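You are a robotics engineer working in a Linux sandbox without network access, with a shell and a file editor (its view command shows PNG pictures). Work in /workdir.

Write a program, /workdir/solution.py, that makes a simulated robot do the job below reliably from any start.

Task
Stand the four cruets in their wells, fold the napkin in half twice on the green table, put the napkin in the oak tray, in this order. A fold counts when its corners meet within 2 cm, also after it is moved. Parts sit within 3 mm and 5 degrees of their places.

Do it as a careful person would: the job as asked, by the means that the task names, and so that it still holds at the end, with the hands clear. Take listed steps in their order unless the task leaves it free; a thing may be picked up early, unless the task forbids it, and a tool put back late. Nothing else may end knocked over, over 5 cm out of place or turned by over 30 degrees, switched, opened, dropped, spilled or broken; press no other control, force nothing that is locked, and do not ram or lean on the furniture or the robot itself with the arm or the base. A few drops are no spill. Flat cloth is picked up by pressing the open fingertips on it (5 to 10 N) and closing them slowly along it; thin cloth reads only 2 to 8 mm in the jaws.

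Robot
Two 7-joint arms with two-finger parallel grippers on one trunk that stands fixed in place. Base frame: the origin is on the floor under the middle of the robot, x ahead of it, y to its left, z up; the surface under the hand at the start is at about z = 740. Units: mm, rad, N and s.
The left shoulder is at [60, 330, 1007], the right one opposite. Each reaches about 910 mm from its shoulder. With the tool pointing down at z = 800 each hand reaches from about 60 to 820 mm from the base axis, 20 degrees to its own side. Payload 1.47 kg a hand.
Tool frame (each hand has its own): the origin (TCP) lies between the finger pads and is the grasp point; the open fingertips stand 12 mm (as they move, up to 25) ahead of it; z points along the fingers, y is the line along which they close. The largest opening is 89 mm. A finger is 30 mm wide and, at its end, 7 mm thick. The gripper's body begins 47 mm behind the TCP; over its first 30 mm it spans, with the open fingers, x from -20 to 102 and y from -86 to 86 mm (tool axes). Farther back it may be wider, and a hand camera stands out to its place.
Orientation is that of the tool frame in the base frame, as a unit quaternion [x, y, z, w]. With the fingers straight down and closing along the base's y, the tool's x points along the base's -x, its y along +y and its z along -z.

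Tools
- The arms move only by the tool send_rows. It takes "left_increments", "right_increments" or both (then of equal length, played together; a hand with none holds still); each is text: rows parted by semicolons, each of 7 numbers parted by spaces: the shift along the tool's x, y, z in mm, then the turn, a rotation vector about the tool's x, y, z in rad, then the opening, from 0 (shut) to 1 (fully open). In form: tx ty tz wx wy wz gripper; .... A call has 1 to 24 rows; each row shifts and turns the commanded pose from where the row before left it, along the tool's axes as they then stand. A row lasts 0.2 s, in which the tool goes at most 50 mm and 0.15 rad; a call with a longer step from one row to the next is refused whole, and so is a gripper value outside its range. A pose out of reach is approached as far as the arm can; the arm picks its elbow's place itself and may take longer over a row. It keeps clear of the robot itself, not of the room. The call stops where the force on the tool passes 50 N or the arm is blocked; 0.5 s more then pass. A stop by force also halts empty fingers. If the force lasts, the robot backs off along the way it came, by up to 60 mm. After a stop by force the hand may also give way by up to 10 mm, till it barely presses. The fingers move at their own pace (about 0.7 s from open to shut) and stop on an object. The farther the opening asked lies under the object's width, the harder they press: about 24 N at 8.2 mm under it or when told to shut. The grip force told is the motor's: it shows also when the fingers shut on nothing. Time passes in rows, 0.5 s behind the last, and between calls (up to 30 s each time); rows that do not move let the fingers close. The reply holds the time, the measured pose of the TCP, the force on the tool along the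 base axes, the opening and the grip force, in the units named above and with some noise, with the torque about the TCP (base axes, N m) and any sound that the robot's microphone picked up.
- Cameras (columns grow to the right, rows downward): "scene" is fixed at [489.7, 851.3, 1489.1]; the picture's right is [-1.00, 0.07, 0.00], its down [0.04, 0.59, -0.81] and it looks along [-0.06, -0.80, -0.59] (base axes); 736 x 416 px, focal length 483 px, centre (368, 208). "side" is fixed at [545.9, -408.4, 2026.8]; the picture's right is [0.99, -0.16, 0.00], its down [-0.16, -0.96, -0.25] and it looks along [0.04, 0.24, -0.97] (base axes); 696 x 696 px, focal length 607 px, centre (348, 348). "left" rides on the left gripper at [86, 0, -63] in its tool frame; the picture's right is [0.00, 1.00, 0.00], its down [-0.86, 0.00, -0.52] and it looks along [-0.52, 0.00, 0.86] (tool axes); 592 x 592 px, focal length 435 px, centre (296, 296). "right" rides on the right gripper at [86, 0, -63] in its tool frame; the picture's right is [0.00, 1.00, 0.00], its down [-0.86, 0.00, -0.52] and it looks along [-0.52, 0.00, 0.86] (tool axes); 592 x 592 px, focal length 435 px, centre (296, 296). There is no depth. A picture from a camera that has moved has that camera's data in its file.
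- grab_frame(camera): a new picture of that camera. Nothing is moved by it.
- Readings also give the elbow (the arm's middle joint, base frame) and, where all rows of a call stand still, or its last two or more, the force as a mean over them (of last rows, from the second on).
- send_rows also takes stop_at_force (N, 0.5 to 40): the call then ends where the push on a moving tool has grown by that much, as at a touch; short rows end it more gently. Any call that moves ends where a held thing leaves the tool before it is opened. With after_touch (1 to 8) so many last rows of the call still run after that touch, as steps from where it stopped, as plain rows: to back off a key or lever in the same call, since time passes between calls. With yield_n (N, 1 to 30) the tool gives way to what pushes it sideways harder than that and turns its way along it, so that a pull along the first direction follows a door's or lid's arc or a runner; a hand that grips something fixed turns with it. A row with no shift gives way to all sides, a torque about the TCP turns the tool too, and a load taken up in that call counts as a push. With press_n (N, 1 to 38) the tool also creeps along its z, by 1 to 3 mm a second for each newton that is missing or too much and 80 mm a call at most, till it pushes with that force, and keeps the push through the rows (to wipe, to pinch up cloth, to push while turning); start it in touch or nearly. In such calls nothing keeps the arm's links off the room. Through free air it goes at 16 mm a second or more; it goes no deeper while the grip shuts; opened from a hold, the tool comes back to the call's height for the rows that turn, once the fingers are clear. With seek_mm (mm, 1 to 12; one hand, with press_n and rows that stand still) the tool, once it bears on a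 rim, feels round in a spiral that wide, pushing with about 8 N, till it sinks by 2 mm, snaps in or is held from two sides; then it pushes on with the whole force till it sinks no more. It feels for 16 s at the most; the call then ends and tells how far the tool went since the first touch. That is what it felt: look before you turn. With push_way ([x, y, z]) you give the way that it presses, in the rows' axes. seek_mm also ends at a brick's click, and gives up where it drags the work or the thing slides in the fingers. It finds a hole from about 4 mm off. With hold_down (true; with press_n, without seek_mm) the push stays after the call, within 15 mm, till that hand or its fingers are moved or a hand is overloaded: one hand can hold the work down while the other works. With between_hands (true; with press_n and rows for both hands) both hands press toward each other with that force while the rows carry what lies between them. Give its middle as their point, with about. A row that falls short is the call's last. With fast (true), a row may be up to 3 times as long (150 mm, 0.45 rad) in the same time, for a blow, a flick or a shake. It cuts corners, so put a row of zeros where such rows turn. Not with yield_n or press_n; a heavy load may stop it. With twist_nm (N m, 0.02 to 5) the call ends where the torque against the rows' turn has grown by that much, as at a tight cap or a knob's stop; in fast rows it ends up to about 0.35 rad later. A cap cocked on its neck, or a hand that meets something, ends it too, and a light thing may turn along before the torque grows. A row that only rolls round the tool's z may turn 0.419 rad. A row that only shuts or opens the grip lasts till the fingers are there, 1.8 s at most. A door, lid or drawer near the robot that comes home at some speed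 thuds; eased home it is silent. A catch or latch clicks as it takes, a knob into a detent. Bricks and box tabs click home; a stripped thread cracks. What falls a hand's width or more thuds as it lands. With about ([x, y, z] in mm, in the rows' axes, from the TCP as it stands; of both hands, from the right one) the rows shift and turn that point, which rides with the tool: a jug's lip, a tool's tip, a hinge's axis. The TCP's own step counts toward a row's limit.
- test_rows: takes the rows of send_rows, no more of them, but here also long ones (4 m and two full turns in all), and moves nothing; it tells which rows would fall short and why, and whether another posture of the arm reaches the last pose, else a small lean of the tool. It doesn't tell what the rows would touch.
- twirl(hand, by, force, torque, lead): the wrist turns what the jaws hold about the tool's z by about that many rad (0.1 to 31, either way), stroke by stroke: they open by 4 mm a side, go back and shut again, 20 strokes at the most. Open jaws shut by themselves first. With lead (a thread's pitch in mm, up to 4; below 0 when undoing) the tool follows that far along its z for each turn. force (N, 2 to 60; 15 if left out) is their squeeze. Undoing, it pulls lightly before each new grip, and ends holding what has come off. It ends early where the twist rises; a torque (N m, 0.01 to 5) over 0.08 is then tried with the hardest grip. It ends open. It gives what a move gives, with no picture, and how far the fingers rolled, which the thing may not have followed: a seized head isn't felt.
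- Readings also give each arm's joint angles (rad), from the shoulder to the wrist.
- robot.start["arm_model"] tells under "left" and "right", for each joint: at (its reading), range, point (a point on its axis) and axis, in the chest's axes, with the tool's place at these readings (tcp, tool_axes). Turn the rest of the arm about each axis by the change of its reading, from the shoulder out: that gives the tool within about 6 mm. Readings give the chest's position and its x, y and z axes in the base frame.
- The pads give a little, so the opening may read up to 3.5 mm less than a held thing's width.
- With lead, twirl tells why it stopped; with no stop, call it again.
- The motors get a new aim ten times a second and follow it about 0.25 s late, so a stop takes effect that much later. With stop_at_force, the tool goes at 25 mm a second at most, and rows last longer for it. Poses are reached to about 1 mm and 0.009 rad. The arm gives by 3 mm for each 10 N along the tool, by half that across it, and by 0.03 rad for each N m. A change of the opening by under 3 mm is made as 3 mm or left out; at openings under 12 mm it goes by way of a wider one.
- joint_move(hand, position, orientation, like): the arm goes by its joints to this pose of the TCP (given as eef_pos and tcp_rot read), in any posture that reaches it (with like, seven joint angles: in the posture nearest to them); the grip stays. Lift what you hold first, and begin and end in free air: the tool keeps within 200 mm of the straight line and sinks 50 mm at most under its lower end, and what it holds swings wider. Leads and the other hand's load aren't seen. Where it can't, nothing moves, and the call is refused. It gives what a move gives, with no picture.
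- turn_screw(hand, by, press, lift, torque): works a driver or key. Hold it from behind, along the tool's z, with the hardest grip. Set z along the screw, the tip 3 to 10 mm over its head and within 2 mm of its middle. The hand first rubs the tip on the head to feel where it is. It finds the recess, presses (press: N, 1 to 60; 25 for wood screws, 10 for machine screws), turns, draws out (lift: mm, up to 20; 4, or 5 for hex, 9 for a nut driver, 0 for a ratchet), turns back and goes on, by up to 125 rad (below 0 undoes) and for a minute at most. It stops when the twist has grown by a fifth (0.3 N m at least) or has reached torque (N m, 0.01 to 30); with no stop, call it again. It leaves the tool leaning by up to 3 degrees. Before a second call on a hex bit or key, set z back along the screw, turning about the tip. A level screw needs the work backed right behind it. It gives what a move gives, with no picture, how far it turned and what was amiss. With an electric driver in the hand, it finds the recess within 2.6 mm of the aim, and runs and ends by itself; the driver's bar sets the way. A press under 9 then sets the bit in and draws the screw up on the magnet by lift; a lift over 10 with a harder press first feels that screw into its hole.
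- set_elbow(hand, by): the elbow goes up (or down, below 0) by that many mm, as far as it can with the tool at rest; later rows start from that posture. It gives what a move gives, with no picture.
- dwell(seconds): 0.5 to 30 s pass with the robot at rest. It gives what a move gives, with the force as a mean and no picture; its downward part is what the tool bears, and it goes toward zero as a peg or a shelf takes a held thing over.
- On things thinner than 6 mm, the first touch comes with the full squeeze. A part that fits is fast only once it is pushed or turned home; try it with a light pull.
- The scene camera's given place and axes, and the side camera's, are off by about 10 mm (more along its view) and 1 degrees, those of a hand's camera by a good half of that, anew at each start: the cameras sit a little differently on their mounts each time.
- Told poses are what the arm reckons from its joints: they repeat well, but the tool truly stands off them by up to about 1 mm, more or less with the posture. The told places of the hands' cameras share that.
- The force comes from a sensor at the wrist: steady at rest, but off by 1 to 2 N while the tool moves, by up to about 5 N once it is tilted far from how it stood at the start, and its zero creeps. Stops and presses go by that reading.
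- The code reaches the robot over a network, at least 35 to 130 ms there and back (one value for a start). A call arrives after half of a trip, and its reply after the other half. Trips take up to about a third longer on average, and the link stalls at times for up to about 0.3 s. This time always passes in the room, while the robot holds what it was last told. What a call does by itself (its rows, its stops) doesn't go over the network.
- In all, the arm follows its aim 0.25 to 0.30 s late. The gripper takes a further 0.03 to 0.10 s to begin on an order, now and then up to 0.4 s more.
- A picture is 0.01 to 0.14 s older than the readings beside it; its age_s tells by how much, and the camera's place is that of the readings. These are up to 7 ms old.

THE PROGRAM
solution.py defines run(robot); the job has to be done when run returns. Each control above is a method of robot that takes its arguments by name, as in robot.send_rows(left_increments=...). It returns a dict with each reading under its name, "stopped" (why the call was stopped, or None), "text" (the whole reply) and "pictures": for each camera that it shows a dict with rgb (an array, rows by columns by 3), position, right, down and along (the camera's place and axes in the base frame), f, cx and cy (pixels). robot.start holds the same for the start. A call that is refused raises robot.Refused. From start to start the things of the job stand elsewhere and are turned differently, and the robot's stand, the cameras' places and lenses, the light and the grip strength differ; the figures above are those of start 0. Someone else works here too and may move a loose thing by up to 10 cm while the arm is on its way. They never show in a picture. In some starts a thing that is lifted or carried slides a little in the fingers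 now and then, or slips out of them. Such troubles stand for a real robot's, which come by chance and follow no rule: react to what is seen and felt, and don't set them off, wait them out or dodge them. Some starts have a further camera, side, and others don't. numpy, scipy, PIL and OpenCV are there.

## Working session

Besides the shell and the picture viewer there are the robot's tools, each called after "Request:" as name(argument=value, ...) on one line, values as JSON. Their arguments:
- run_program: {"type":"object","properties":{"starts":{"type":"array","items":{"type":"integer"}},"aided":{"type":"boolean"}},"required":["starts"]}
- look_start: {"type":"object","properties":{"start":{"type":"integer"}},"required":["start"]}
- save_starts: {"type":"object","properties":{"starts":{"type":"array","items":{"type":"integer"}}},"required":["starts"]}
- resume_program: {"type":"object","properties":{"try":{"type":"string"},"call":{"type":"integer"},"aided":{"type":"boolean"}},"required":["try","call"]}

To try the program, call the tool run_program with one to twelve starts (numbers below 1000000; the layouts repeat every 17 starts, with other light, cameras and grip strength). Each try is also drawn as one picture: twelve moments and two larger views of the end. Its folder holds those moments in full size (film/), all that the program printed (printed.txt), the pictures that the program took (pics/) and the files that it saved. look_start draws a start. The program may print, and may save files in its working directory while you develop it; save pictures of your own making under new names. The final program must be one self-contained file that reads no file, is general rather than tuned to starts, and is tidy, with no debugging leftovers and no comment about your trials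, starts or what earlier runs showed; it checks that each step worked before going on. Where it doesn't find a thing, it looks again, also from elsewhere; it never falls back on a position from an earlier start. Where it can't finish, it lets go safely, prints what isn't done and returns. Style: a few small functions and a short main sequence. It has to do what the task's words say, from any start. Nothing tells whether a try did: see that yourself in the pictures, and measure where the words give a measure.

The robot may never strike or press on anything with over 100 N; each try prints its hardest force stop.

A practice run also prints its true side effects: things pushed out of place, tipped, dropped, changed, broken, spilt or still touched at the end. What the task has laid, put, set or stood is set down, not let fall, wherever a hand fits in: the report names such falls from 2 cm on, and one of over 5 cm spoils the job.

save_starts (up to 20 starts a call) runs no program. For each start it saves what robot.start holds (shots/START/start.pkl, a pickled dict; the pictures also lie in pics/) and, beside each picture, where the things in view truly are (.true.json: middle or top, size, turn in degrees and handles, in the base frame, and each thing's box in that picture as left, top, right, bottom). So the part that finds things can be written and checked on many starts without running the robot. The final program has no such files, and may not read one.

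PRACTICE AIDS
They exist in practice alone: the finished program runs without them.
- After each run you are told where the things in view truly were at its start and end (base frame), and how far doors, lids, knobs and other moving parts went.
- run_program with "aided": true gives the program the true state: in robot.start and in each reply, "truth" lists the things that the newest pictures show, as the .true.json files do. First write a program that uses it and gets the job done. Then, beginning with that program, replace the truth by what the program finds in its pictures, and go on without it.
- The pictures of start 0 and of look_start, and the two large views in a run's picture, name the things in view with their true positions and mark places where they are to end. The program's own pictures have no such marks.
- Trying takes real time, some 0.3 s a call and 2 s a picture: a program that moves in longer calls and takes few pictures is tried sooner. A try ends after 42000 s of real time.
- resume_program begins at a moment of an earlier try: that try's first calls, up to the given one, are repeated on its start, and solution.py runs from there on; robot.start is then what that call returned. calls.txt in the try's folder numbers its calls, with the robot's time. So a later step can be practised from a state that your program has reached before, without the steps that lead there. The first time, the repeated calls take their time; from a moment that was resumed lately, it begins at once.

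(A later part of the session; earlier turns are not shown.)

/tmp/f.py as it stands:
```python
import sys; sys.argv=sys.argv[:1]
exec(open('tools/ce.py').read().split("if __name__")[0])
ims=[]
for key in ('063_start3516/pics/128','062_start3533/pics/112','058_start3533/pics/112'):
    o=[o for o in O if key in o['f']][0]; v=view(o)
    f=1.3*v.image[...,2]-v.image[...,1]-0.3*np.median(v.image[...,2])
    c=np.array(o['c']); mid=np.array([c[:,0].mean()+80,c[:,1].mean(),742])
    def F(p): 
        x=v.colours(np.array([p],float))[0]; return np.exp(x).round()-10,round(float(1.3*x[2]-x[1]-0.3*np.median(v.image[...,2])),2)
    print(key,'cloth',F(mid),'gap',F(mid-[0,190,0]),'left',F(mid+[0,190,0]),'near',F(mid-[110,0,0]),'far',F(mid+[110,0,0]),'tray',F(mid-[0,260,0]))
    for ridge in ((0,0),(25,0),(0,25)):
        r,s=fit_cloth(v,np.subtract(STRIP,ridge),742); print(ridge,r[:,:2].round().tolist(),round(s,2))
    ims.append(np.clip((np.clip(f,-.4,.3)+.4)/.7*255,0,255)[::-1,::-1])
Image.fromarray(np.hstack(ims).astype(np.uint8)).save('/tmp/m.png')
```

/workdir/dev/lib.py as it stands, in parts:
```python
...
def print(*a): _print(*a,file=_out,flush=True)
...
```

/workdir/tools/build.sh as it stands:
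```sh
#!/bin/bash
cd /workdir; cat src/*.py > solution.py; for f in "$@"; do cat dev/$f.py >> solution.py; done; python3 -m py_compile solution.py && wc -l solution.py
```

View /tmp/m.png

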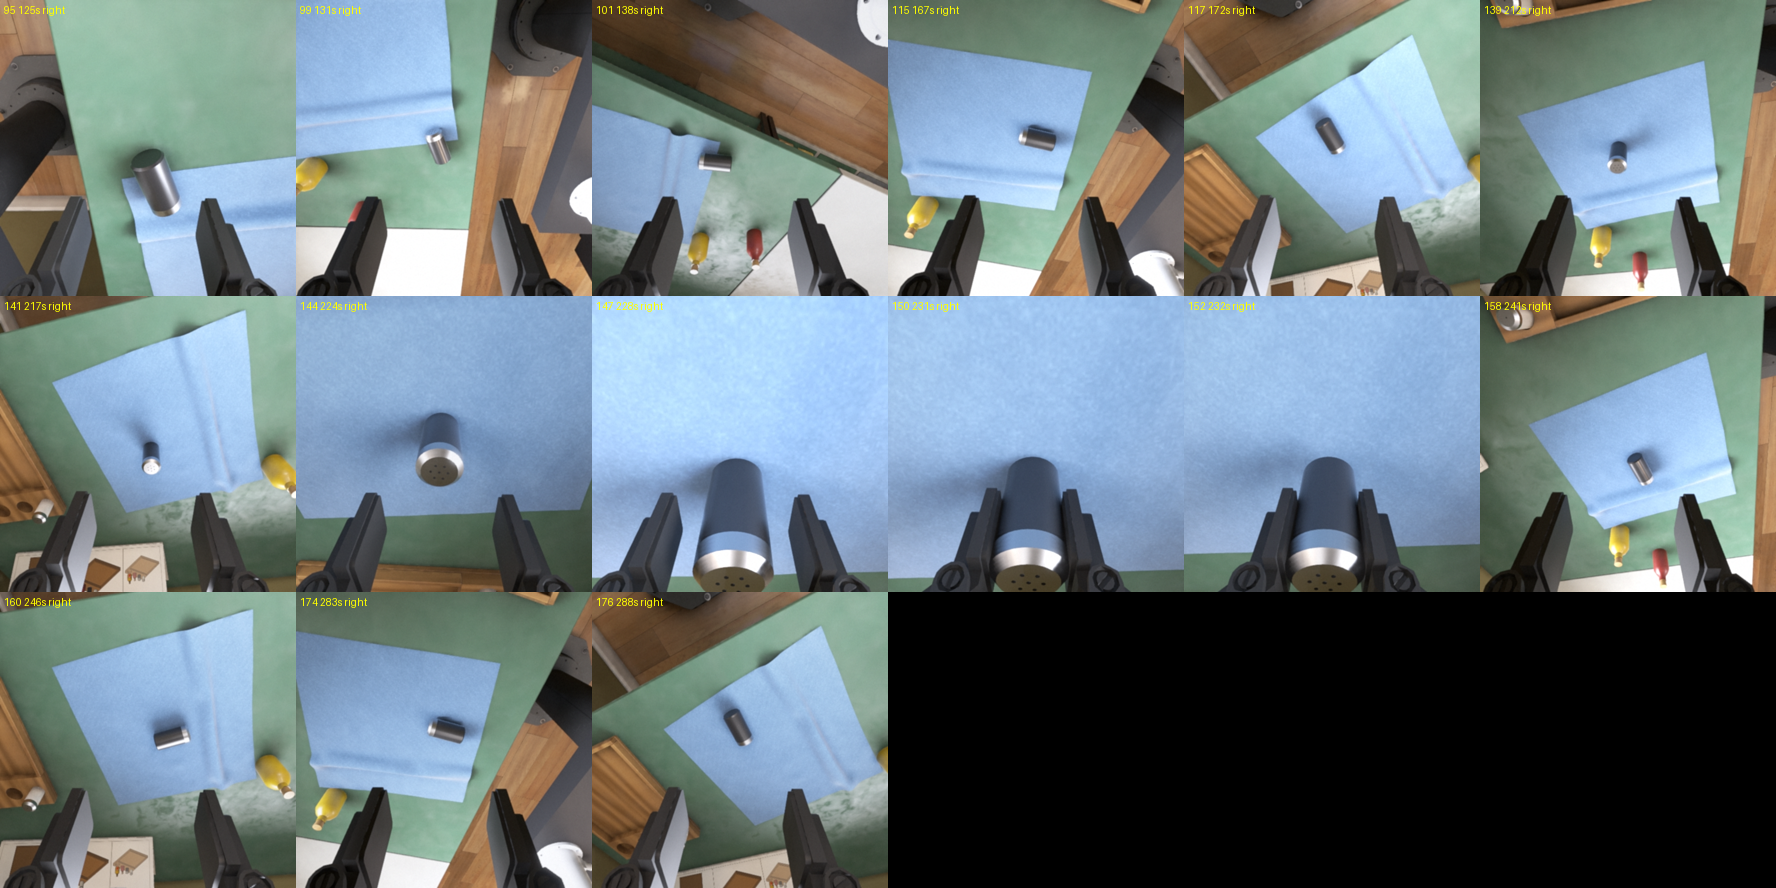

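```bash
cd /workdir; tools/build.sh log; awk '$1>=76 && $1<=200 {printf "%s:%s%s ", $1, $2, substr($4,1,1)}' runs/073_start3637/calls.txt | fold -w 200
```

```text
1291 solution.py
76:101.1g 77:102.0s 78:105.2s 79:105.3g 80:106.2s 81:107.6s 82:107.7g 83:108.6s 84:108.7g 85:109.6s 86:111.0s 87:113.9s 88:115.2s 89:116.6s 90:118.7j 91:120.7j 92:122.3j 93:123.9j 94:125.1s 95:125.2g 
96:126.3s 97:128.8j 98:131.3j 99:131.3g 100:137.5j 101:137.6g 102:142.3j 103:143.6s 104:147.0s 105:148.5s 106:150.1s 107:151.9j 108:153.6j 109:155.1s 110:157.3s 111:158.7s 112:160.5s 113:163.8j 114:16
6.9j 115:166.9g 116:171.7j 117:171.8g 118:176.0j 119:178.1j 120:179.5s 121:182.9s 122:184.3s 123:186.8s 124:188.5j 125:189.5j 126:190.4j 127:191.9j 128:193.2j 129:195.9s 130:198.3s 131:200.8s 132:202.
2s 133:203.8s 134:205.2j 135:207.7j 136:209.1j 137:210.5j 138:211.7j 139:211.8g 140:217.3j 141:217.4g 142:222.2j 143:223.8s 144:223.8g 145:224.8s 146:228.0s 147:228.1g 148:229.0s 149:230.5s 150:230.6g
 151:231.5s 152:231.6g 153:232.9s 154:234.1s 155:235.4s 156:238.0j 157:240.6j 158:240.7g 159:246.4j 160:246.5g 161:254.2j 162:255.6s 163:259.0s 164:260.4s 165:262.1s 166:265.4j 167:268.9j 168:270.4s 1
69:272.6s 170:274.1s 171:276.5s 172:279.7j 173:282.9j 174:283.0g 175:287.7j 176:287.8g 177:291.8j 178:293.9j 179:295.1s 180:298.6s 181:300.0s 182:301.6s 183:303.4j 184:304.4j 185:305.4j 186:306.9j 187
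:308.3j 188:310.8s 189:313.1s 190:315.5s 191:318.0s 192:319.4s 193:320.8j 194:323.3j 195:324.6j 196:326.1j 197:327.3j 198:327.4g 199:333.0j 200:333.1g 
```

Request:
run_program(starts=[3637], aided=true)

```text
start 3637: the program ran to its end; ended at 447 s after 299 calls; force stops 0; side effects: none; picture: runs/074_start3637/film.png
truly, at the start (base frame, mm): salt shaker middle [389.0, 217.0, 771.0], turned 177.0 degrees; pepper shaker middle [458.0, 300.0, 773.0], turned -67.0 degrees; vinegar cruet middle [601.0, 382.0, 785.0], turned -100.0 degrees; oil cruet middle [683.0, 264.0, 785.0], turned 56.0 degrees; napkin middle [578.0, 68.0, 742.0], its own corners [[768.0, -73.0, 741.0], [723.0, 249.0, 741.0], [390.0, 204.0, 740.0], [432.0, -116.0, 741.0]], 98% lying open; green table top [745.0, -33.0, 740.0], turned 90.0 degrees; oak tray top [524.0, -330.0, 748.0], turned 90.0 degrees; oak tray middle [560.0, -330.0, 752.0], turned -90.0 degrees
truly, at the end (base frame, mm): salt shaker middle [680.0, -234.0, 779.0], turned 177.0 degrees; pepper shaker middle [681.0, -288.0, 781.0], turned -82.0 degrees; vinegar cruet middle [681.0, -349.0, 793.0], turned -112.0 degrees; oil cruet middle [680.0, -417.0, 793.0], turned 33.0 degrees; napkin middle [524.0, -330.0, 750.0], its own corners [[448.0, -247.0, 749.0], [446.0, -246.0, 750.0], [444.0, -247.0, 751.0], [448.0, -250.0, 749.0]], 25% lying open; green table top [745.0, -33.0, 740.0], turned 90.0 degrees; oak tray top [524.0, -330.0, 748.0], turned 90.0 degrees; oak tray middle [560.0, -330.0, 752.0], turned -90.0 degrees; tray leaflet middle [978.0, -222.0, 873.0], turned -94.0 degrees
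```

```bash
cd /workdir; grep -E "  #|fallen|set_down|Stopped|END" runs/074_start3637/log.txt | cut -c1-260 | head -40
```

```text
82 t113 set_down [490.5 110.3 740. ]
129 t175 set_down [571.3 100.3 740. ]
  # 145 196.0 ['carry:vin'] ['stopped in row 7 (right hand): the held thing left the tool; the commanded pose is now the measured one'] ST=stopped in row 7 (right hand): the held thing left the tool;
147 t199 set_down None
152 t210 spot_fallen vin None [644.   -9.  740.8] 0
196 t270 set_down [570.2 101.1 740. ]
  # 269 400.0 ['release'] ['left hand out of reach, approached as far as the arm can: row 2 (row 2: the arm is stretched; short by 5.0 mm '] 
END real 602 t 446.6 TRUE pairs 3 2 all 5 top 764 [[448, -247], [446, -246], [444, -247], [448, -250]]
```

```bash
cd /workdir; cat > solution.py <<'E'
def run(robot):
    print("\n".join(l[:200] for l in robot.start["text"].split("\n") if not l.startswith(("left_", "chest", "right_joint", "right_elbow"))))
E
```

```text
(no output)
```

Request:
resume_program(try="073_start3637", call=123, aided=true)

```text
start 3637: the program ran to its end; ended at 187 s after 0 calls; force stops 1, the hardest at 50 N; side effects: tt pepper is still touched; picture: runs/075_start3637/film.png
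truly, at the start (base frame, mm): salt shaker middle [389.0, 217.0, 771.0], turned 177.0 degrees; pepper shaker middle [458.0, 300.0, 773.0], turned -67.0 degrees; vinegar cruet middle [601.0, 382.0, 785.0], turned -100.0 degrees; oil cruet middle [683.0, 264.0, 785.0], turned 56.0 degrees; napkin middle [578.0, 68.0, 742.0], its own corners [[768.0, -73.0, 741.0], [723.0, 249.0, 741.0], [390.0, 204.0, 740.0], [432.0, -116.0, 741.0]], 98% lying open; green table top [745.0, -33.0, 740.0], turned 90.0 degrees; oak tray top [524.0, -330.0, 748.0], turned 90.0 degrees; oak tray middle [560.0, -330.0, 752.0], turned -90.0 degrees
truly, at the end (base frame, mm): salt shaker middle [680.0, -234.0, 779.0], turned 177.0 degrees; pepper shaker middle [486.0, 22.0, 898.0], turned -87.0 degrees; vinegar cruet middle [601.0, 382.0, 785.0], turned -100.0 degrees; oil cruet middle [683.0, 264.0, 785.0], turned 56.0 degrees; napkin middle [578.0, 68.0, 742.0], its own corners [[768.0, -73.0, 741.0], [721.0, 249.0, 741.0], [391.0, 204.0, 741.0], [432.0, -117.0, 741.0]], 98% lying open; green table top [745.0, -33.0, 740.0], turned 90.0 degrees; oak tray top [524.0, -330.0, 748.0], turned 90.0 degrees; oak tray middle [560.0, -330.0, 752.0], turned -90.0 degrees
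time_s: 186.8
right_eef_pos: [489.4, 21.5, 914.2]
right_tcp_rot: [0.966, 0.023, -0.257, 0.002]
right_force: [-1.3, 0.0, 0.6]
right_torque: [0.01, -0.25, 0.0]
right_finger_gap: 33.2
right_grasp_force: 27.9
right joints allow a turn about the tool's z of: [2.967, -3.316]
stops so far: 1, the hardest at 50 N
```

```bash
cd /workdir; awk '$1>=1 && $1<=95 {printf "%s:%s%s ", $1, $2, substr($4,1,1)}' runs/073_start3637/calls.txt | fold -w 200; echo;  awk '$1>=26 && $1<=85 {printf "%s:%s%s ", $1, $2, substr($4,1,1)}' runs/074_start3637/calls.txt | fold -w 200; python3 - <<'E'
from PIL import Image,ImageDraw
import glob,os
d='/workdir/runs/073_start3637'
L=[l.split() for l in open(d+'/calls.txt') if l[0].isdigit()]
g=[(int(l[0]),float(l[1])) for l in L if l[3]=='grab_frame']
f=[x for x in sorted(glob.glob(d+'/pics/*.png')) if not os.path.basename(x).startswith('000')]
sel=[(x,c) for x,c in zip(f,g) if 40<c[1]<126][-12:]
W=Image.new('RGB',(296*6,296*((len(sel)+5)//6)))
for i,(n,c) in enumerate(sel):
    im=Image.open(n).convert('RGB').resize((296,296)); ImageDraw.Draw(im).text((4,4),'%d %.0fs %s'%(*c,n[-9:-4]),fill='yellow'); W.paste(im,(296*(i%6),296*(i//6)))
W.save('/tmp/m.png')
E
```

```text
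1:1.3j 2:2.8j 3:4.1j 4:5.3j 5:6.6j 6:7.9j 7:9.2j 8:9.3g 9:10.8j 10:12.1j 11:13.4j 12:14.2s 13:14.3g 14:17.6s 15:17.6g 16:20.5s 17:20.6g 18:22.2s 19:22.3g 20:25.4s 21:25.4g 22:28.5s 23:28.6g 24:30.9s 2
5:32.2j 26:33.6j 27:34.9j 28:36.3j 29:37.7j 30:39.2j 31:39.3g 32:41.6j 33:43.8j 34:43.9g 35:52.6j 36:55.5j 37:57.7j 38:59.1j 39:60.3j 40:62.2s 41:62.3g 42:63.5s 43:66.7s 44:66.8g 45:67.7s 46:69.2s 47:
69.2g 48:70.2s 49:70.2g 50:71.1s 51:74.7s 52:74.8g 53:76.1s 54:77.3j 55:78.6j 56:80.4s 57:80.5g 58:81.8s 59:82.7s 60:85.9s 61:87.0s 62:88.4s 63:89.3s 64:89.3g 65:91.4j 66:93.5j 67:94.5s 68:94.6g 69:95
.7s 70:96.7j 71:97.8s 72:97.9g 73:99.0s 74:100.0j 75:101.0s 76:101.1g 77:102.0s 78:105.2s 79:105.3g 80:106.2s 81:107.6s 82:107.7g 83:108.6s 84:108.7g 85:109.6s 86:111.0s 87:113.9s 88:115.2s 89:116.6s 
90:118.7j 91:120.7j 92:122.3j 93:123.9j 94:125.1s 95:125.2g 
26:33.8j 27:35.1j 28:37.1j 29:39.2j 30:40.7j 31:40.8g 32:43.9j 33:46.1j 34:46.2g 35:54.3j 36:57.1j 37:59.4j 38:60.9j 39:62.2j 40:64.0s 41:64.1g 42:65.0s 43:68.3s 44:68.4g 45:69.3s 46:70.7s 47:70.8g 48
:71.9s 49:72.0g 50:72.9s 51:76.4s 52:76.5g 53:77.8s 54:79.0j 55:80.3j 56:82.1s 57:82.2g 58:83.5s 59:84.4s 60:87.6s 61:88.6s 62:90.1s 63:90.9s 64:91.0g 65:93.2j 66:95.3j 67:96.5s 68:96.6g 69:97.6s 70:1
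00.8s 71:100.9g 72:101.8s 73:103.2s 74:103.3g 75:104.2s 76:104.3g 77:105.2s 78:107.4s 79:107.5g 80:110.8s 81:111.9s 82:113.3s 83:115.5j 84:117.7j 85:119.3j 
```

View /tmp/m.png

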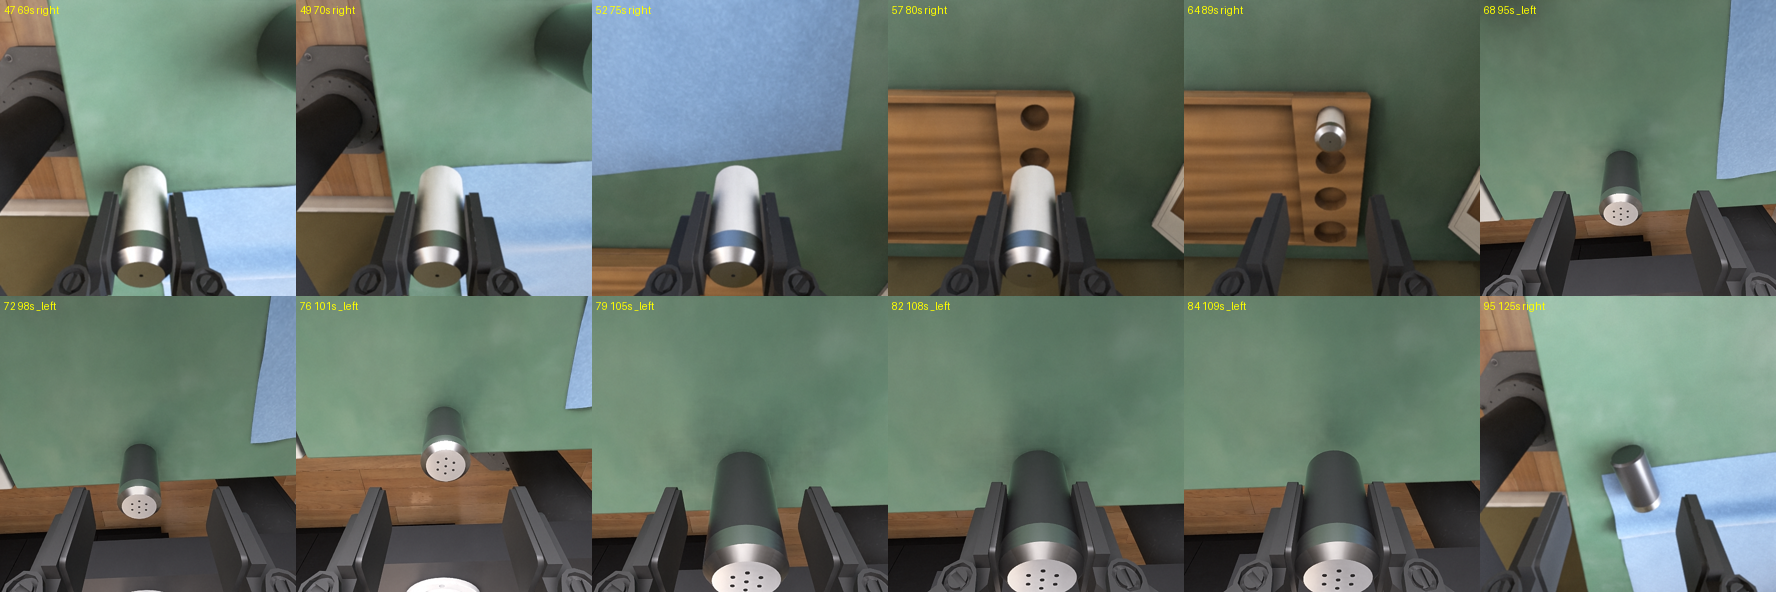

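Request:
resume_program(try="073_start3637", call=87, aided=true)

```text
start 3637: the program ran to its end; ended at 114 s after 0 calls; force stops 1, the hardest at 50 N; side effects: tt pepper is still touched; picture: runs/076_start3637/film.png
truly, at the start (base frame, mm): salt shaker middle [389.0, 217.0, 771.0], turned 177.0 degrees; pepper shaker middle [458.0, 300.0, 773.0], turned -67.0 degrees; vinegar cruet middle [601.0, 382.0, 785.0], turned -100.0 degrees; oil cruet middle [683.0, 264.0, 785.0], turned 56.0 degrees; napkin middle [578.0, 68.0, 742.0], its own corners [[768.0, -73.0, 741.0], [723.0, 249.0, 741.0], [390.0, 204.0, 740.0], [432.0, -116.0, 741.0]], 98% lying open; green table top [745.0, -33.0, 740.0], turned 90.0 degrees; oak tray top [524.0, -330.0, 748.0], turned 90.0 degrees; oak tray middle [560.0, -330.0, 752.0], turned -90.0 degrees
truly, at the end (base frame, mm): salt shaker middle [680.0, -234.0, 779.0], turned 177.0 degrees; pepper shaker middle [429.0, 214.0, 757.0], turned -158.0 degrees; vinegar cruet middle [601.0, 382.0, 785.0], turned -100.0 degrees; oil cruet middle [683.0, 264.0, 785.0], turned 56.0 degrees; napkin middle [578.0, 68.0, 742.0], its own corners [[768.0, -73.0, 741.0], [723.0, 249.0, 741.0], [391.0, 210.0, 741.0], [432.0, -117.0, 741.0]], 98% lying open; green table top [745.0, -33.0, 740.0], turned 90.0 degrees; oak tray top [524.0, -330.0, 748.0], turned 90.0 degrees; oak tray middle [560.0, -330.0, 752.0], turned -90.0 degrees; tray leaflet middle [978.0, -222.0, 873.0], turned -94.0 degrees
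time_s: 113.9
right_eef_pos: [681.1, -233.5, 915.0]
right_tcp_rot: [0.709, 0.705, -0.001, -0.002]
right_force: [-0.2, 0.1, 0.0]
right_torque: [-0.03, -0.03, 0.01]
right_finger_gap: 43.5
right_grasp_force: 0.0
left joints allow a turn about the tool's z of: [2.967, -2.967]
stops so far: 1, the hardest at 50 N
stopped in row 11 (left hand): the force on the tool changed by as much as was asked; the commanded pose now lies on the row's line, as far along as the tool got
```

```bash
cd /workdir; cat > solution.py <<'E'
def run(robot):
    print("\n".join(l[:250] for l in robot.start["text"].split("\n") if not l.startswith(("right_", "chest"))))
    print([t for t in robot.grab_frame(camera="left")["truth"] if "pepper" in t["name"]])
E
```

```text
(no output)
```

Request:
resume_program(try="073_start3637", call=86, aided=true)

```text
start 3637: the program ran to its end; ended at 111 s after 1 calls; force stops 1, the hardest at 50 N; side effects: none; picture: runs/077_start3637/film.png
truly, at the start (base frame, mm): salt shaker middle [389.0, 217.0, 771.0], turned 177.0 degrees; pepper shaker middle [458.0, 300.0, 773.0], turned -67.0 degrees; vinegar cruet middle [601.0, 382.0, 785.0], turned -100.0 degrees; oil cruet middle [683.0, 264.0, 785.0], turned 56.0 degrees; napkin middle [578.0, 68.0, 742.0], its own corners [[768.0, -73.0, 741.0], [723.0, 249.0, 741.0], [390.0, 204.0, 740.0], [432.0, -116.0, 741.0]], 98% lying open; green table top [745.0, -33.0, 740.0], turned 90.0 degrees; oak tray top [524.0, -330.0, 748.0], turned 90.0 degrees; oak tray middle [560.0, -330.0, 752.0], turned -90.0 degrees
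truly, at the end (base frame, mm): salt shaker middle [680.0, -234.0, 779.0], turned 177.0 degrees; pepper shaker middle [428.0, 214.0, 757.0], turned -161.0 degrees; vinegar cruet middle [601.0, 382.0, 785.0], turned -100.0 degrees; oil cruet middle [683.0, 264.0, 785.0], turned 56.0 degrees; napkin middle [578.0, 68.0, 742.0], its own corners [[768.0, -73.0, 741.0], [723.0, 249.0, 741.0], [391.0, 209.0, 741.0], [432.0, -117.0, 741.0]], 98% lying open; green table top [745.0, -33.0, 740.0], turned 90.0 degrees; oak tray top [524.0, -330.0, 748.0], turned 90.0 degrees; oak tray middle [560.0, -330.0, 752.0], turned -90.0 degrees; tray leaflet middle [978.0, -222.0, 873.0], turned -94.0 degrees
time_s: 111.0
left_eef_pos: [416.0, 248.9, 835.7]
left_tcp_rot: [0.996, -0.089, -0.001, 0.003]
left_force: [-0.2, 0.5, 0.0]
left_torque: [-0.06, -0.03, 0.0]
left_finger_gap: 23.2
left_grasp_force: 0.2
left_joint angles: [0.136, -0.119, 0.087, 2.595, 0.024, 0.668, 0.024]
left_elbow: [76.2, 323.1, 1304.0]
left joints allow a turn about the tool's z of: [3.142, -2.967]
stops so far: 1, the hardest at 50 N
stopped in row 5 (left hand): the force on the tool passed its limit at 50 N (the readings are from after the stop); the commanded pose is now the measured one
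[{'name': 'pepper shaker', 'centre': [428.0, 214.0, 757.0], 'size': [34.0, 34.0, 66.0], 'yaw': -161.0, 'tilt': 90, 'foot_top_z': [738.0, 776.0]}]
```

Request:
resume_program(try="073_start3637", call=87, aided=true)

```text
start 3637: the program ran to its end; ended at 114 s after 1 calls; force stops 0; side effects: tt pepper is still touched; picture: runs/078_start3637/film.png
truly, at the start (base frame, mm): salt shaker middle [389.0, 217.0, 771.0], turned 177.0 degrees; pepper shaker middle [458.0, 300.0, 773.0], turned -67.0 degrees; vinegar cruet middle [601.0, 382.0, 785.0], turned -100.0 degrees; oil cruet middle [683.0, 264.0, 785.0], turned 56.0 degrees; napkin middle [578.0, 68.0, 742.0], its own corners [[768.0, -73.0, 741.0], [723.0, 249.0, 741.0], [390.0, 204.0, 740.0], [432.0, -116.0, 741.0]], 98% lying open; green table top [745.0, -33.0, 740.0], turned 90.0 degrees; oak tray top [524.0, -330.0, 748.0], turned 90.0 degrees; oak tray middle [560.0, -330.0, 752.0], turned -90.0 degrees
truly, at the end (base frame, mm): salt shaker middle [680.0, -234.0, 779.0], turned 177.0 degrees; pepper shaker middle [429.0, 214.0, 757.0], turned -157.0 degrees; vinegar cruet middle [601.0, 382.0, 785.0], turned -100.0 degrees; oil cruet middle [683.0, 264.0, 785.0], turned 56.0 degrees; napkin middle [578.0, 68.0, 742.0], its own corners [[768.0, -73.0, 741.0], [723.0, 249.0, 741.0], [391.0, 210.0, 741.0], [432.0, -117.0, 741.0]], 98% lying open; green table top [745.0, -33.0, 740.0], turned 90.0 degrees; oak tray top [524.0, -330.0, 748.0], turned 90.0 degrees; oak tray middle [560.0, -330.0, 752.0], turned -90.0 degrees; tray leaflet middle [978.0, -222.0, 873.0], turned -94.0 degrees
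time_s: 113.9
left_eef_pos: [416.2, 248.9, 797.2]
left_tcp_rot: [0.996, -0.089, -0.001, 0.003]
left_force: [0.0, 0.0, 0.5]
left_torque: [0.03, -0.01, 0.01]
left_finger_gap: 0.0
left_grasp_force: 20.1
left_joint angles: [0.133, -0.009, 0.089, 2.62, 0.012, 0.532, 0.033]
left_elbow: [109.2, 319.1, 1300.0]
left joints allow a turn about the tool's z of: [2.967, -2.967]
stops so far: 1, the hardest at 50 N
stopped in row 11 (left hand): the force on the tool changed by as much as was asked; the commanded pose now lies on the row's line, as far along as the tool got
[{'name': 'pepper shaker', 'centre': [429.0, 214.0, 757.0], 'size': [34.0, 34.0, 66.0], 'yaw': -157.0, 'tilt': 89, 'foot_top_z': [737.0, 778.0]}]
```

```bash
cd /workdir && tools/build.sh && cmp solution.py solution_v6.py && echo identical && wc -l solution.py && python3 -c "import ast;ast.parse(open('solution.py').read());print('parses')"
```

```text
1223 solution.py
identical
1223 solution.py
parses
```

```bash
cd /workdir && sed -n 1,420p solution.py
```

```text
"""Stand four cruets in their wells, fold the napkin in half twice and lay it in the tray."""
from dataclasses import dataclass, field, replace

import cv2
import numpy as np
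from scipy.optimize import least_squares
from scipy.spatial.transform import Rotation as Rot

LEFT, RIGHT = "left", "right"
SIDE = {LEFT: 1, RIGHT: -1}
OTHER = {LEFT: RIGHT, RIGHT: LEFT}
SHOULDER = {LEFT: np.array([60.0, 330.0]), RIGHT: np.array([60.0, -330.0])}
REACH = 685.0           # from the shoulder, with the fingers pointing down
OPEN = 88.9
TABLE = 740.0
ALOFT = TABLE + 175     # at this height a hand and its load clear all that stands on the table
PARK = {LEFT: ((380, 560, 1020), 90, 0), RIGHT: ((500, -230, 1080), -90, 90)}      # place, yaw, tuck
UP = np.array([0.0, 0.0, 1.0])
norm = np.linalg.norm

TRAY_SIZE = 320.0, 240.0
RIM, FLOOR = TABLE + 24, TABLE + 8      # top of the tray; floor of its wells and of its compartment
WELLS_AHEAD = 120.0                     # of the tray's middle
COMPARTMENT_AHEAD = -36.0
NAPKIN = 340.0


@dataclass(frozen=True)
class Cruet:
    name: str
    colour: str
    radius: float
    shoulder: float     # height up to which it has that radius
    top: float          # radius of its cap or cork
    height: float
    well: float         # place of its well in the row

    @property
    def shaker(self):
        return self.name.endswith("shaker")


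CRUETS = (Cruet("salt shaker", "white", 14.0, 58.0, 10.0, 62.0, 97.0),
          Cruet("pepper shaker", "black", 17.0, 62.0, 13.0, 66.0, 42.0),
          Cruet("vinegar cruet", "red", 20.5, 49.5, 9.1, 90.5, -19.0),
          Cruet("oil cruet", "yellow", 24.0, 49.5, 9.1, 90.5, -87.0))


@dataclass
class Scene:
    """What has been seen of the things of the job."""
    tray: np.ndarray = None                         # x, y, yaw
    feet: dict = field(default_factory=dict)        # of the cruets that wait their turn
    left_at: dict = field(default_factory=dict)     # where a hand last had to do with each cruet
    table: object = None                            # a view of the table between the arms
    napkin: np.ndarray = None                       # corners of its outline
    straight: float = 0.0                           # share of that outline that runs straight from corner to corner


class Failed(Exception):
    """A step could not be finished."""


# ---------------------------------------------------------------- geometry (mm, degrees)

def unit(heading):
    return np.array([np.cos(np.radians(heading)), np.sin(np.radians(heading)), 0.0])


def heading_of(vector):
    return np.degrees(np.arctan2(vector[1], vector[0]))


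def wrap(angle):
    return (angle + 180) % 360 - 180


def at(point, z):
    return np.array([point[0], point[1], z], float)


def down(yaw, lean=0.0, toward=0.0):
    """Fingers down, the camera on the side opposite to yaw, the tips leaning toward a heading."""
    tilt = Rot.from_rotvec(unit(toward - 90) * np.radians(lean))
    return tilt * Rot.from_euler("z", yaw, degrees=True) * Rot.from_quat([0, 1, 0, 0])


def tip(gap):
    """How far the fingertips stand ahead of the TCP at an opening."""
    return np.sqrt(55 ** 2 - (gap / 2 - 9) ** 2) - 30


# ---------------------------------------------------------------- motion

class Bot:
    """The robot with its newest readings; moves are given as poses in the base frame."""

    def __init__(self, robot):
        self.robot = robot
        self.now = dict(robot.start)
        self.asked = {hand: min(OPEN, self.gap(hand)) for hand in SIDE}
        self.mount = {hand: np.zeros(6) for hand in SIDE}

    def pos(self, hand):
        return np.array(self.now[hand + "_eef_pos"], float)

    def rot(self, hand):
        return Rot.from_quat(self.now[hand + "_tcp_rot"])

    def gap(self, hand):
        return self.now[hand + "_finger_gap"]

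    def call(self, tool, **args):
        reply = getattr(self.robot, tool)(**args)
        self.now.update(reply)
        return reply.get("stopped")

    def look(self, hand):
        self.call("grab_frame", camera=hand)
        return View(self.now["pictures"][hand], self.mount[hand])

    def play(self, paths, **options):
        """Run {hand: [(position, rotation, opening), ...]}; gives why it was stopped, or None."""
        last = {hand: (self.pos(hand), self.rot(hand)) for hand in paths}
        for first in range(0, len(next(iter(paths.values()))), 24):
            args = {}
            for hand, path in paths.items():
                rows = []
                for pos, rot, gap in path[first:first + 24]:
                    back = last[hand][1].inv()
                    row = [*back.apply(pos - last[hand][0]), *(back * rot).as_rotvec(), min(1, gap / OPEN)]
                    rows.append(" ".join(f"{value:.4f}" for value in row))
                    last[hand], self.asked[hand] = (pos, rot), gap
                args[hand + "_increments"] = ";".join(rows)
            stopped = self.call("send_rows", **args, **options)
            if stopped:
                return stopped
        return None

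    def line(self, goals, step=35.0, **options):
        """Go straight to {hand: (position, rotation, opening)}; None leaves a part as it is."""
        legs, rows = {}, 1
        for hand, (pos, rot, gap) in goals.items():
            shift = np.zeros(3) if pos is None else pos - self.pos(hand)
            turn = np.zeros(3) if rot is None else (rot * self.rot(hand).inv()).as_rotvec()
            legs[hand] = shift, turn, self.asked[hand] if gap is None else gap
            rows = max(rows, int(np.ceil(max(norm(shift) / step, norm(turn) / 0.13))))
        return self.play({hand: [(self.pos(hand) + shift * t, Rot.from_rotvec(turn * t) * self.rot(hand), gap)
                                 for t in np.arange(1, rows + 1) / rows]
                          for hand, (shift, turn, gap) in legs.items()}, **options)

    def go(self, hand, pos=None, rot=None, gap=None, **options):
        return self.line({hand: (pos, rot, gap)}, **options)

    def grip(self, hands, gaps, **options):
        return self.play({hand: [(self.pos(hand), self.rot(hand), gap) for gap in gaps] for hand in hands}, **options)

    def arm(self, hand, joints):
        """The TCP, the tool's axes and the elbow at these joint angles."""
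        model = self.robot.start["arm_model"][hand]
        turn, shift, points = np.eye(3), np.array(self.robot.start["chest position"], float), []
        for point, axis, angle in zip(model["point"], model["axis"], np.subtract(joints, model["at"])):
            points.append(turn @ point + shift)
            turn = turn @ cv2.Rodrigues(np.multiply(axis, angle / norm(axis)))[0]
            shift = points[-1] - turn @ point
        return turn @ model["tcp"] + shift, turn @ np.transpose(model["tool_axes"]), points[3]

    def posture(self, hand, pos, rot, tuck):
        """Joint angles for a pose, with the elbow tucked in by that much toward the other arm."""
        bearing = heading_of(pos[:2] - SHOULDER[hand])
        inward = unit(bearing - 90 * SIDE[hand])[:2]
        roll = wrap(SIDE[hand] * (heading_of(rot.apply([1, 0, 0])) - bearing))
        swivel = tuck / 150
        usual = np.array([np.radians(-SIDE[hand] * bearing) + swivel, 0.5, -swivel, 1.8, 0, 1, np.radians(roll)])

        def misfit(joints):
            tcp, axes, elbow = self.arm(hand, joints)
            return np.r_[tcp - pos, 300 * cv2.Rodrigues(rot.as_matrix() @ axes.T)[0].ravel(),
                         0.05 * ((elbow[:2] - SHOULDER[hand]) @ inward - tuck), joints - usual]
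        lowest = np.where((np.arange(7) == 1) & (tuck != 0), 0.05, -np.inf)
        joints = least_squares(misfit, usual, bounds=(lowest, np.inf), max_nfev=40).x
        return np.radians(wrap(np.degrees(joints)))

    def legs(self, hand, pos, rot, tuck):
        """Poses and postures on the way to a pose: the joints turn evenly, unless the tool would dip or stray."""
        postures = np.array(self.now[hand + "_joint angles"]), self.posture(hand, pos, rot, tuck)
        count, legs = int(np.abs(postures[1] - postures[0])[:6].max() / 0.5) + 2, []
        for point, like in zip(np.linspace(self.pos(hand), pos, count)[1:-1], np.linspace(*postures, count)[1:-1]):
            tcp, axes, _ = self.arm(hand, like)
            safe = tcp[2] > ALOFT + 20 and norm((tcp - point)[:2]) < 110
            legs.append((tcp, Rot.from_matrix(axes), like) if safe else (point, down(heading_of(-axes[:, 0])), like))
        return legs + [(pos, rot, postures[1])]

    def swing(self, hand, pos, rot, tuck=0.0):
        """Go by the joints, above all that stands on the table. Where a load slips out, it ends and tells so."""
        if self.pos(hand)[2] < ALOFT - 15:
            self.go(hand, at(self.pos(hand), ALOFT))
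        for point, turned, like in self.legs(hand, np.array(pos, float), rot, tuck):
            try:
                stopped = self.call("joint_move", hand=hand, position=point.tolist(),
                                    orientation=turned.as_quat().tolist(), like=like.tolist())
            except self.robot.Refused:
                stopped = self.go(hand, point, turned)
            if stopped and "left the tool" not in stopped:
                raise Failed(f"the {hand} arm met something on its way")
            if stopped:
                return stopped
        return None

    def park(self, hand):
        """Get this hand out of the other one's way."""
        pos, yaw, tuck = PARK[hand]
        if SIDE[hand] * (self.pos(hand)[1] - pos[1]) < -10 or self.pos(hand)[2] < ALOFT - 15:
            self.swing(hand, pos, down(yaw), tuck)

    def look_from(self, hand, pos, yaw, tuck=0.0):
        self.park(OTHER[hand])
        self.swing(hand, pos, down(yaw), tuck)
        return self.look(hand)


# ---------------------------------------------------------------- seeing

class View:
    """A picture of a hand's camera. mount corrects the camera's told place (mm) and axes (mrad)."""

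    def __init__(self, picture, mount):
        self.picture, self.mount = picture, mount
        self.told = np.array([picture["right"], picture["down"], picture["along"]], float)
        self.centre = np.array([picture["cx"], picture["cy"]]) - 0.5
        self.image = np.log(cv2.GaussianBlur(np.asarray(picture["rgb"], np.float32), (0, 0), 0.9) + 10)

    @property
    def eye(self):
        return self.picture["position"] + self.mount[:3] @ self.told

    @property
    def axes(self):
        return cv2.Rodrigues(self.mount[3:] / 1000)[0] @ self.told

    def pixels(self, points):
        seen = (points - self.eye) @ self.axes.T
        return self.centre + self.picture["f"] * seen[..., :2] / np.maximum(seen[..., 2:], 1)

    def cast(self, pixels, z):
        """Where the rays through these pixels meet the height z."""
        rays = (pixels - self.centre) / self.picture["f"] @ self.axes[:2] + self.axes[2]
        return self.eye + rays * ((z - self.eye[2]) / rays[..., 2])[..., None]

    def grain(self, points):
        """The size of a pixel at these points."""
        return norm(points - self.eye, axis=-1, keepdims=True) / self.picture["f"]

    def colours(self, points):
        """Log of red, green and blue at these points; nan outside of the picture."""
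        pixels = self.pixels(points).astype(np.float32).reshape(-1, 2)
        padded = np.resize(pixels, (len(pixels) // 1000 + 1, 1000, 2))
        found = cv2.remap(self.image, padded, None, cv2.INTER_LINEAR, borderValue=(np.nan,) * 3)
        return found.reshape(-1, 3)[:len(pixels)].reshape(points.shape)

    def contrast(self, points, normals, width):
        """How much the colour changes across an outline, between width before and behind it."""
        change = self.colours(points + normals * width) - self.colours(points - normals * width)
        return np.nan_to_num(norm(change, axis=-1))

    def edges(self, points, normals, reach):
        """The pixel and the strength of the clearest edge within reach pixels of each point."""
        steps = np.arange(-reach, reach + 0.1, 0.25)[:, None, None]
        normals = normals * self.grain(points)
        strength = self.contrast(points + normals * steps, normals, 1.0)
        best = np.argmax(strength * (1 - 0.3 * (steps[..., 0] / reach) ** 2), axis=0)
        inside = (best > 0) & (best < len(steps) - 1)
        return self.pixels(points + normals * steps[best, 0]), strength[best, np.arange(len(best))] * inside


def fit(views, outline, guess, spread, reaches=(6, 3, 2)):
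    """Move outline(view, values) -> (points, normals) onto the edges in the views.

    spread tells how far each value may be off. Gives the values and the share of the outline that was seen."""
    values = np.array(guess, float)
    for reach in reaches:
        found = [view.edges(*outline(view, values), reach) for view in views]

        def misses(trial):
            parts = []
            for view, (pixels, _) in zip(views, found):
                points, normals = outline(view, trial)
                parts.append(np.sum((view.cast(pixels, points[:, 2]) - points) * normals / view.grain(points), axis=1))
            return np.concatenate(parts)
        strength = np.concatenate([strength for _, strength in found])
        weight = np.clip(strength / 0.2, 0, 1)
        values = least_squares(lambda trial: np.r_[weight * np.arcsinh(misses(trial) * 2), (trial - guess) / spread],
                               values, loss="cauchy", max_nfev=12).x
    return values, np.mean((np.abs(misses(values)) < 1.2) & (strength > 0.05))


def grid(centre, half, step):
    """Points of a level square around a point, as rows (along x) by columns (along y)."""
    steps = np.arange(-half, half + step / 2, step)
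    return centre + np.stack(np.broadcast_arrays(steps[:, None], steps, 0.0), axis=-1)


def circle(count):
    return np.array([unit(angle) for angle in np.arange(count) * 360 / count])


def on_tray(tray, ahead, left, z):
    """A point given from the middle of the tray (x, y, yaw), whose wells lie ahead."""
    return at(tray, z) + unit(tray[2]) * ahead + unit(tray[2] + 90) * left


def well_of(tray, cruet):
    return on_tray(tray, WELLS_AHEAD, cruet.well, RIM)


def ground_at(tray, points):
    """The height of what things at these points stand on."""
    offsets = points[..., :2] - tray[:2]
    inside = [abs(offsets @ unit(tray[2] + 90 * side)[:2]) < TRAY_SIZE[side] / 2 for side in (0, 1)]
    return np.where(np.all(inside, axis=0), FLOOR, TABLE)


def rims(tray, cruets=CRUETS, count=48):
    ring = circle(count)
    return (np.concatenate([well_of(tray, cruet) + ring * (cruet.radius + 1) for cruet in cruets]),
            np.tile(ring, (len(cruets), 1)))


def darkest_inside(view, points, normals, half, step):
    """The shift that puts an outline around something darker, and how well it does."""
    shifts = grid(np.zeros(3), half, step).reshape(-1, 1, 3)
    inside, outside = (view.colours(points + shifts + normals * side * 2).mean(axis=-1) for side in (-1, 1))
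    score = np.nan_to_num(np.clip(outside - inside, -0.25, 0.25)).mean(axis=1)
    return shifts[score.argmax(), 0], score.max()


def spot_rectangle(view, feature, size, z, yaws):
    """The rectangle in which feature(colours) stands out most from its border: how much, and (x, y, yaw)."""
    points, patch = grid(at(view.cast(view.centre, z), z), 450, 5.0), grid(np.zeros(3), 280, 5.0)
    values, best = np.nan_to_num(feature(view.colours(points))), (-np.inf,)
    for yaw in yaws:
        out = np.maximum(abs(patch @ unit(yaw)) - size[0] / 2, abs(patch @ unit(yaw + 90)) - size[1] / 2)
        inner, border = out < 0, (out > 5) & (out < 35)
        score = cv2.filter2D(values, -1, inner / inner.sum() - border / border.sum(), borderType=cv2.BORDER_CONSTANT)
        best = max(best, (score.max(), *points.reshape(-1, 3)[score.argmax()][:2], yaw))
    return best[0], np.array(best[1:])


def tray_outline(view, tray):
    """The tray's edges against the table: the foot of the sides that face the camera, the top of the others."""
    parts = []
    for side in range(4):
        out, along = unit(tray[2] + 90 * side), unit(tray[2] + 90 * side + 90)
        middle = at(tray, RIM) + out * TRAY_SIZE[side % 2] / 2
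        middle[2] = TABLE if (view.eye - middle) @ out > 0 else RIM
        points = middle + np.outer(np.linspace(-0.45, 0.45, 30) * TRAY_SIZE[1 - side % 2], along)
        parts.append((points, np.tile(out, (30, 1))))
    return np.concatenate(parts, axis=1)


def spot_tray(view, yaw=None):
    """The tray as (x, y, yaw), or None. Its empty wells tell which way it lies, unless a former yaw does."""
    def wood(colours):
        return np.clip((colours[..., 0] - colours[..., 1]) / 0.25 - 0.4, -1, 1)
    score, tray = spot_rectangle(view, wood, TRAY_SIZE, RIM, np.arange(-90, 90, 3) + (yaw or 0))
    if score < 0.8:
        return None
    tray = fit([view], tray_outline, tray, np.array([8, 8, 3]), (12, 6, 3))[0]
    if yaw is not None:
        return tray
    guesses = tray, tray + [0, 0, 180]
    matches = [darkest_inside(view, *rims(guess, count=16), 24, 2) for guess in guesses]
    choice = np.argmax([score for _, score in matches])
    return guesses[choice] + matches[choice][0] if matches[choice][1] > 0.06 else None


def calibrate(views, sightings, outline, guess):
    """Fit the values of an outline and the camera's place on its hand together; None if they do not fit.

    sightings are (view, point as that view shows it, function of the values that gives the point)."""
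    mount, count = views[0].mount, len(guess)
    start, spread = np.r_[guess, mount], np.r_[np.full(count, 15), 6, 6, 9, 8, 8, 8]
    pixels = [view.pixels(point) for view, point, _ in sightings]

    def misses(values):
        mount[:] = values[count:]
        parts = [view.cast(pixel, point[2]) - where(values) for (view, point, where), pixel in zip(sightings, pixels)]
        return np.r_[np.ravel(parts) / 2, (values - start) / spread]

    def mounted(view, values):
        mount[:] = values[count:]
        return outline(view, values)
    values, share = fit(views, mounted, least_squares(misses, start, loss="soft_l1").x, spread, (10, 6, 3, 2))
    mount[:] = (values if share > 0.65 else start)[count:]
    return values[:count] if share > 0.65 else None


def fit_tray(views, tray):
    """The tray's exact place from several views of its empty wells; this also calibrates the camera."""
    sightings = [(view, well_of(tray, cruet) + darkest_inside(view, *rims(tray, [cruet]), 28, 1)[0],
                  lambda values, cruet=cruet: well_of(values, cruet))
                 for view in views if view.eye[2] > RIM + 180 for cruet in CRUETS]
    return calibrate(views, sightings, lambda _, values: rims(values), tray)


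def fit_well(view, tray, cruet):
    """The tray, shifted so that this cruet's well lies where the view shows it. None if it is not near."""
    shift, darkness = darkest_inside(view, *rims(tray, [cruet]), 16, 1)
    tray, share = fit([view], lambda _, values: rims(values, [cruet], 90), tray + shift, np.array([3, 3, 0.001]))
    return tray if darkness > 0.08 and share > 0.6 else None


def around(view, feet, radius, height, angle, axis=UP):
    """Points on cylinders that rise from feet, by the angle from the camera's side; and their normals."""
    side = np.cross(axis, view.eye - feet)[..., None, :]
    side, angle = side / norm(side, axis=-1, keepdims=True), np.radians(np.reshape(angle, (-1, 1)))
    normals = np.cross(side, axis) * np.cos(angle) + side * np.sin(angle)
    return feet[..., None, :] + normals * np.reshape(radius, (-1, 1)) + axis * np.reshape(height, (-1, 1)), normals
```

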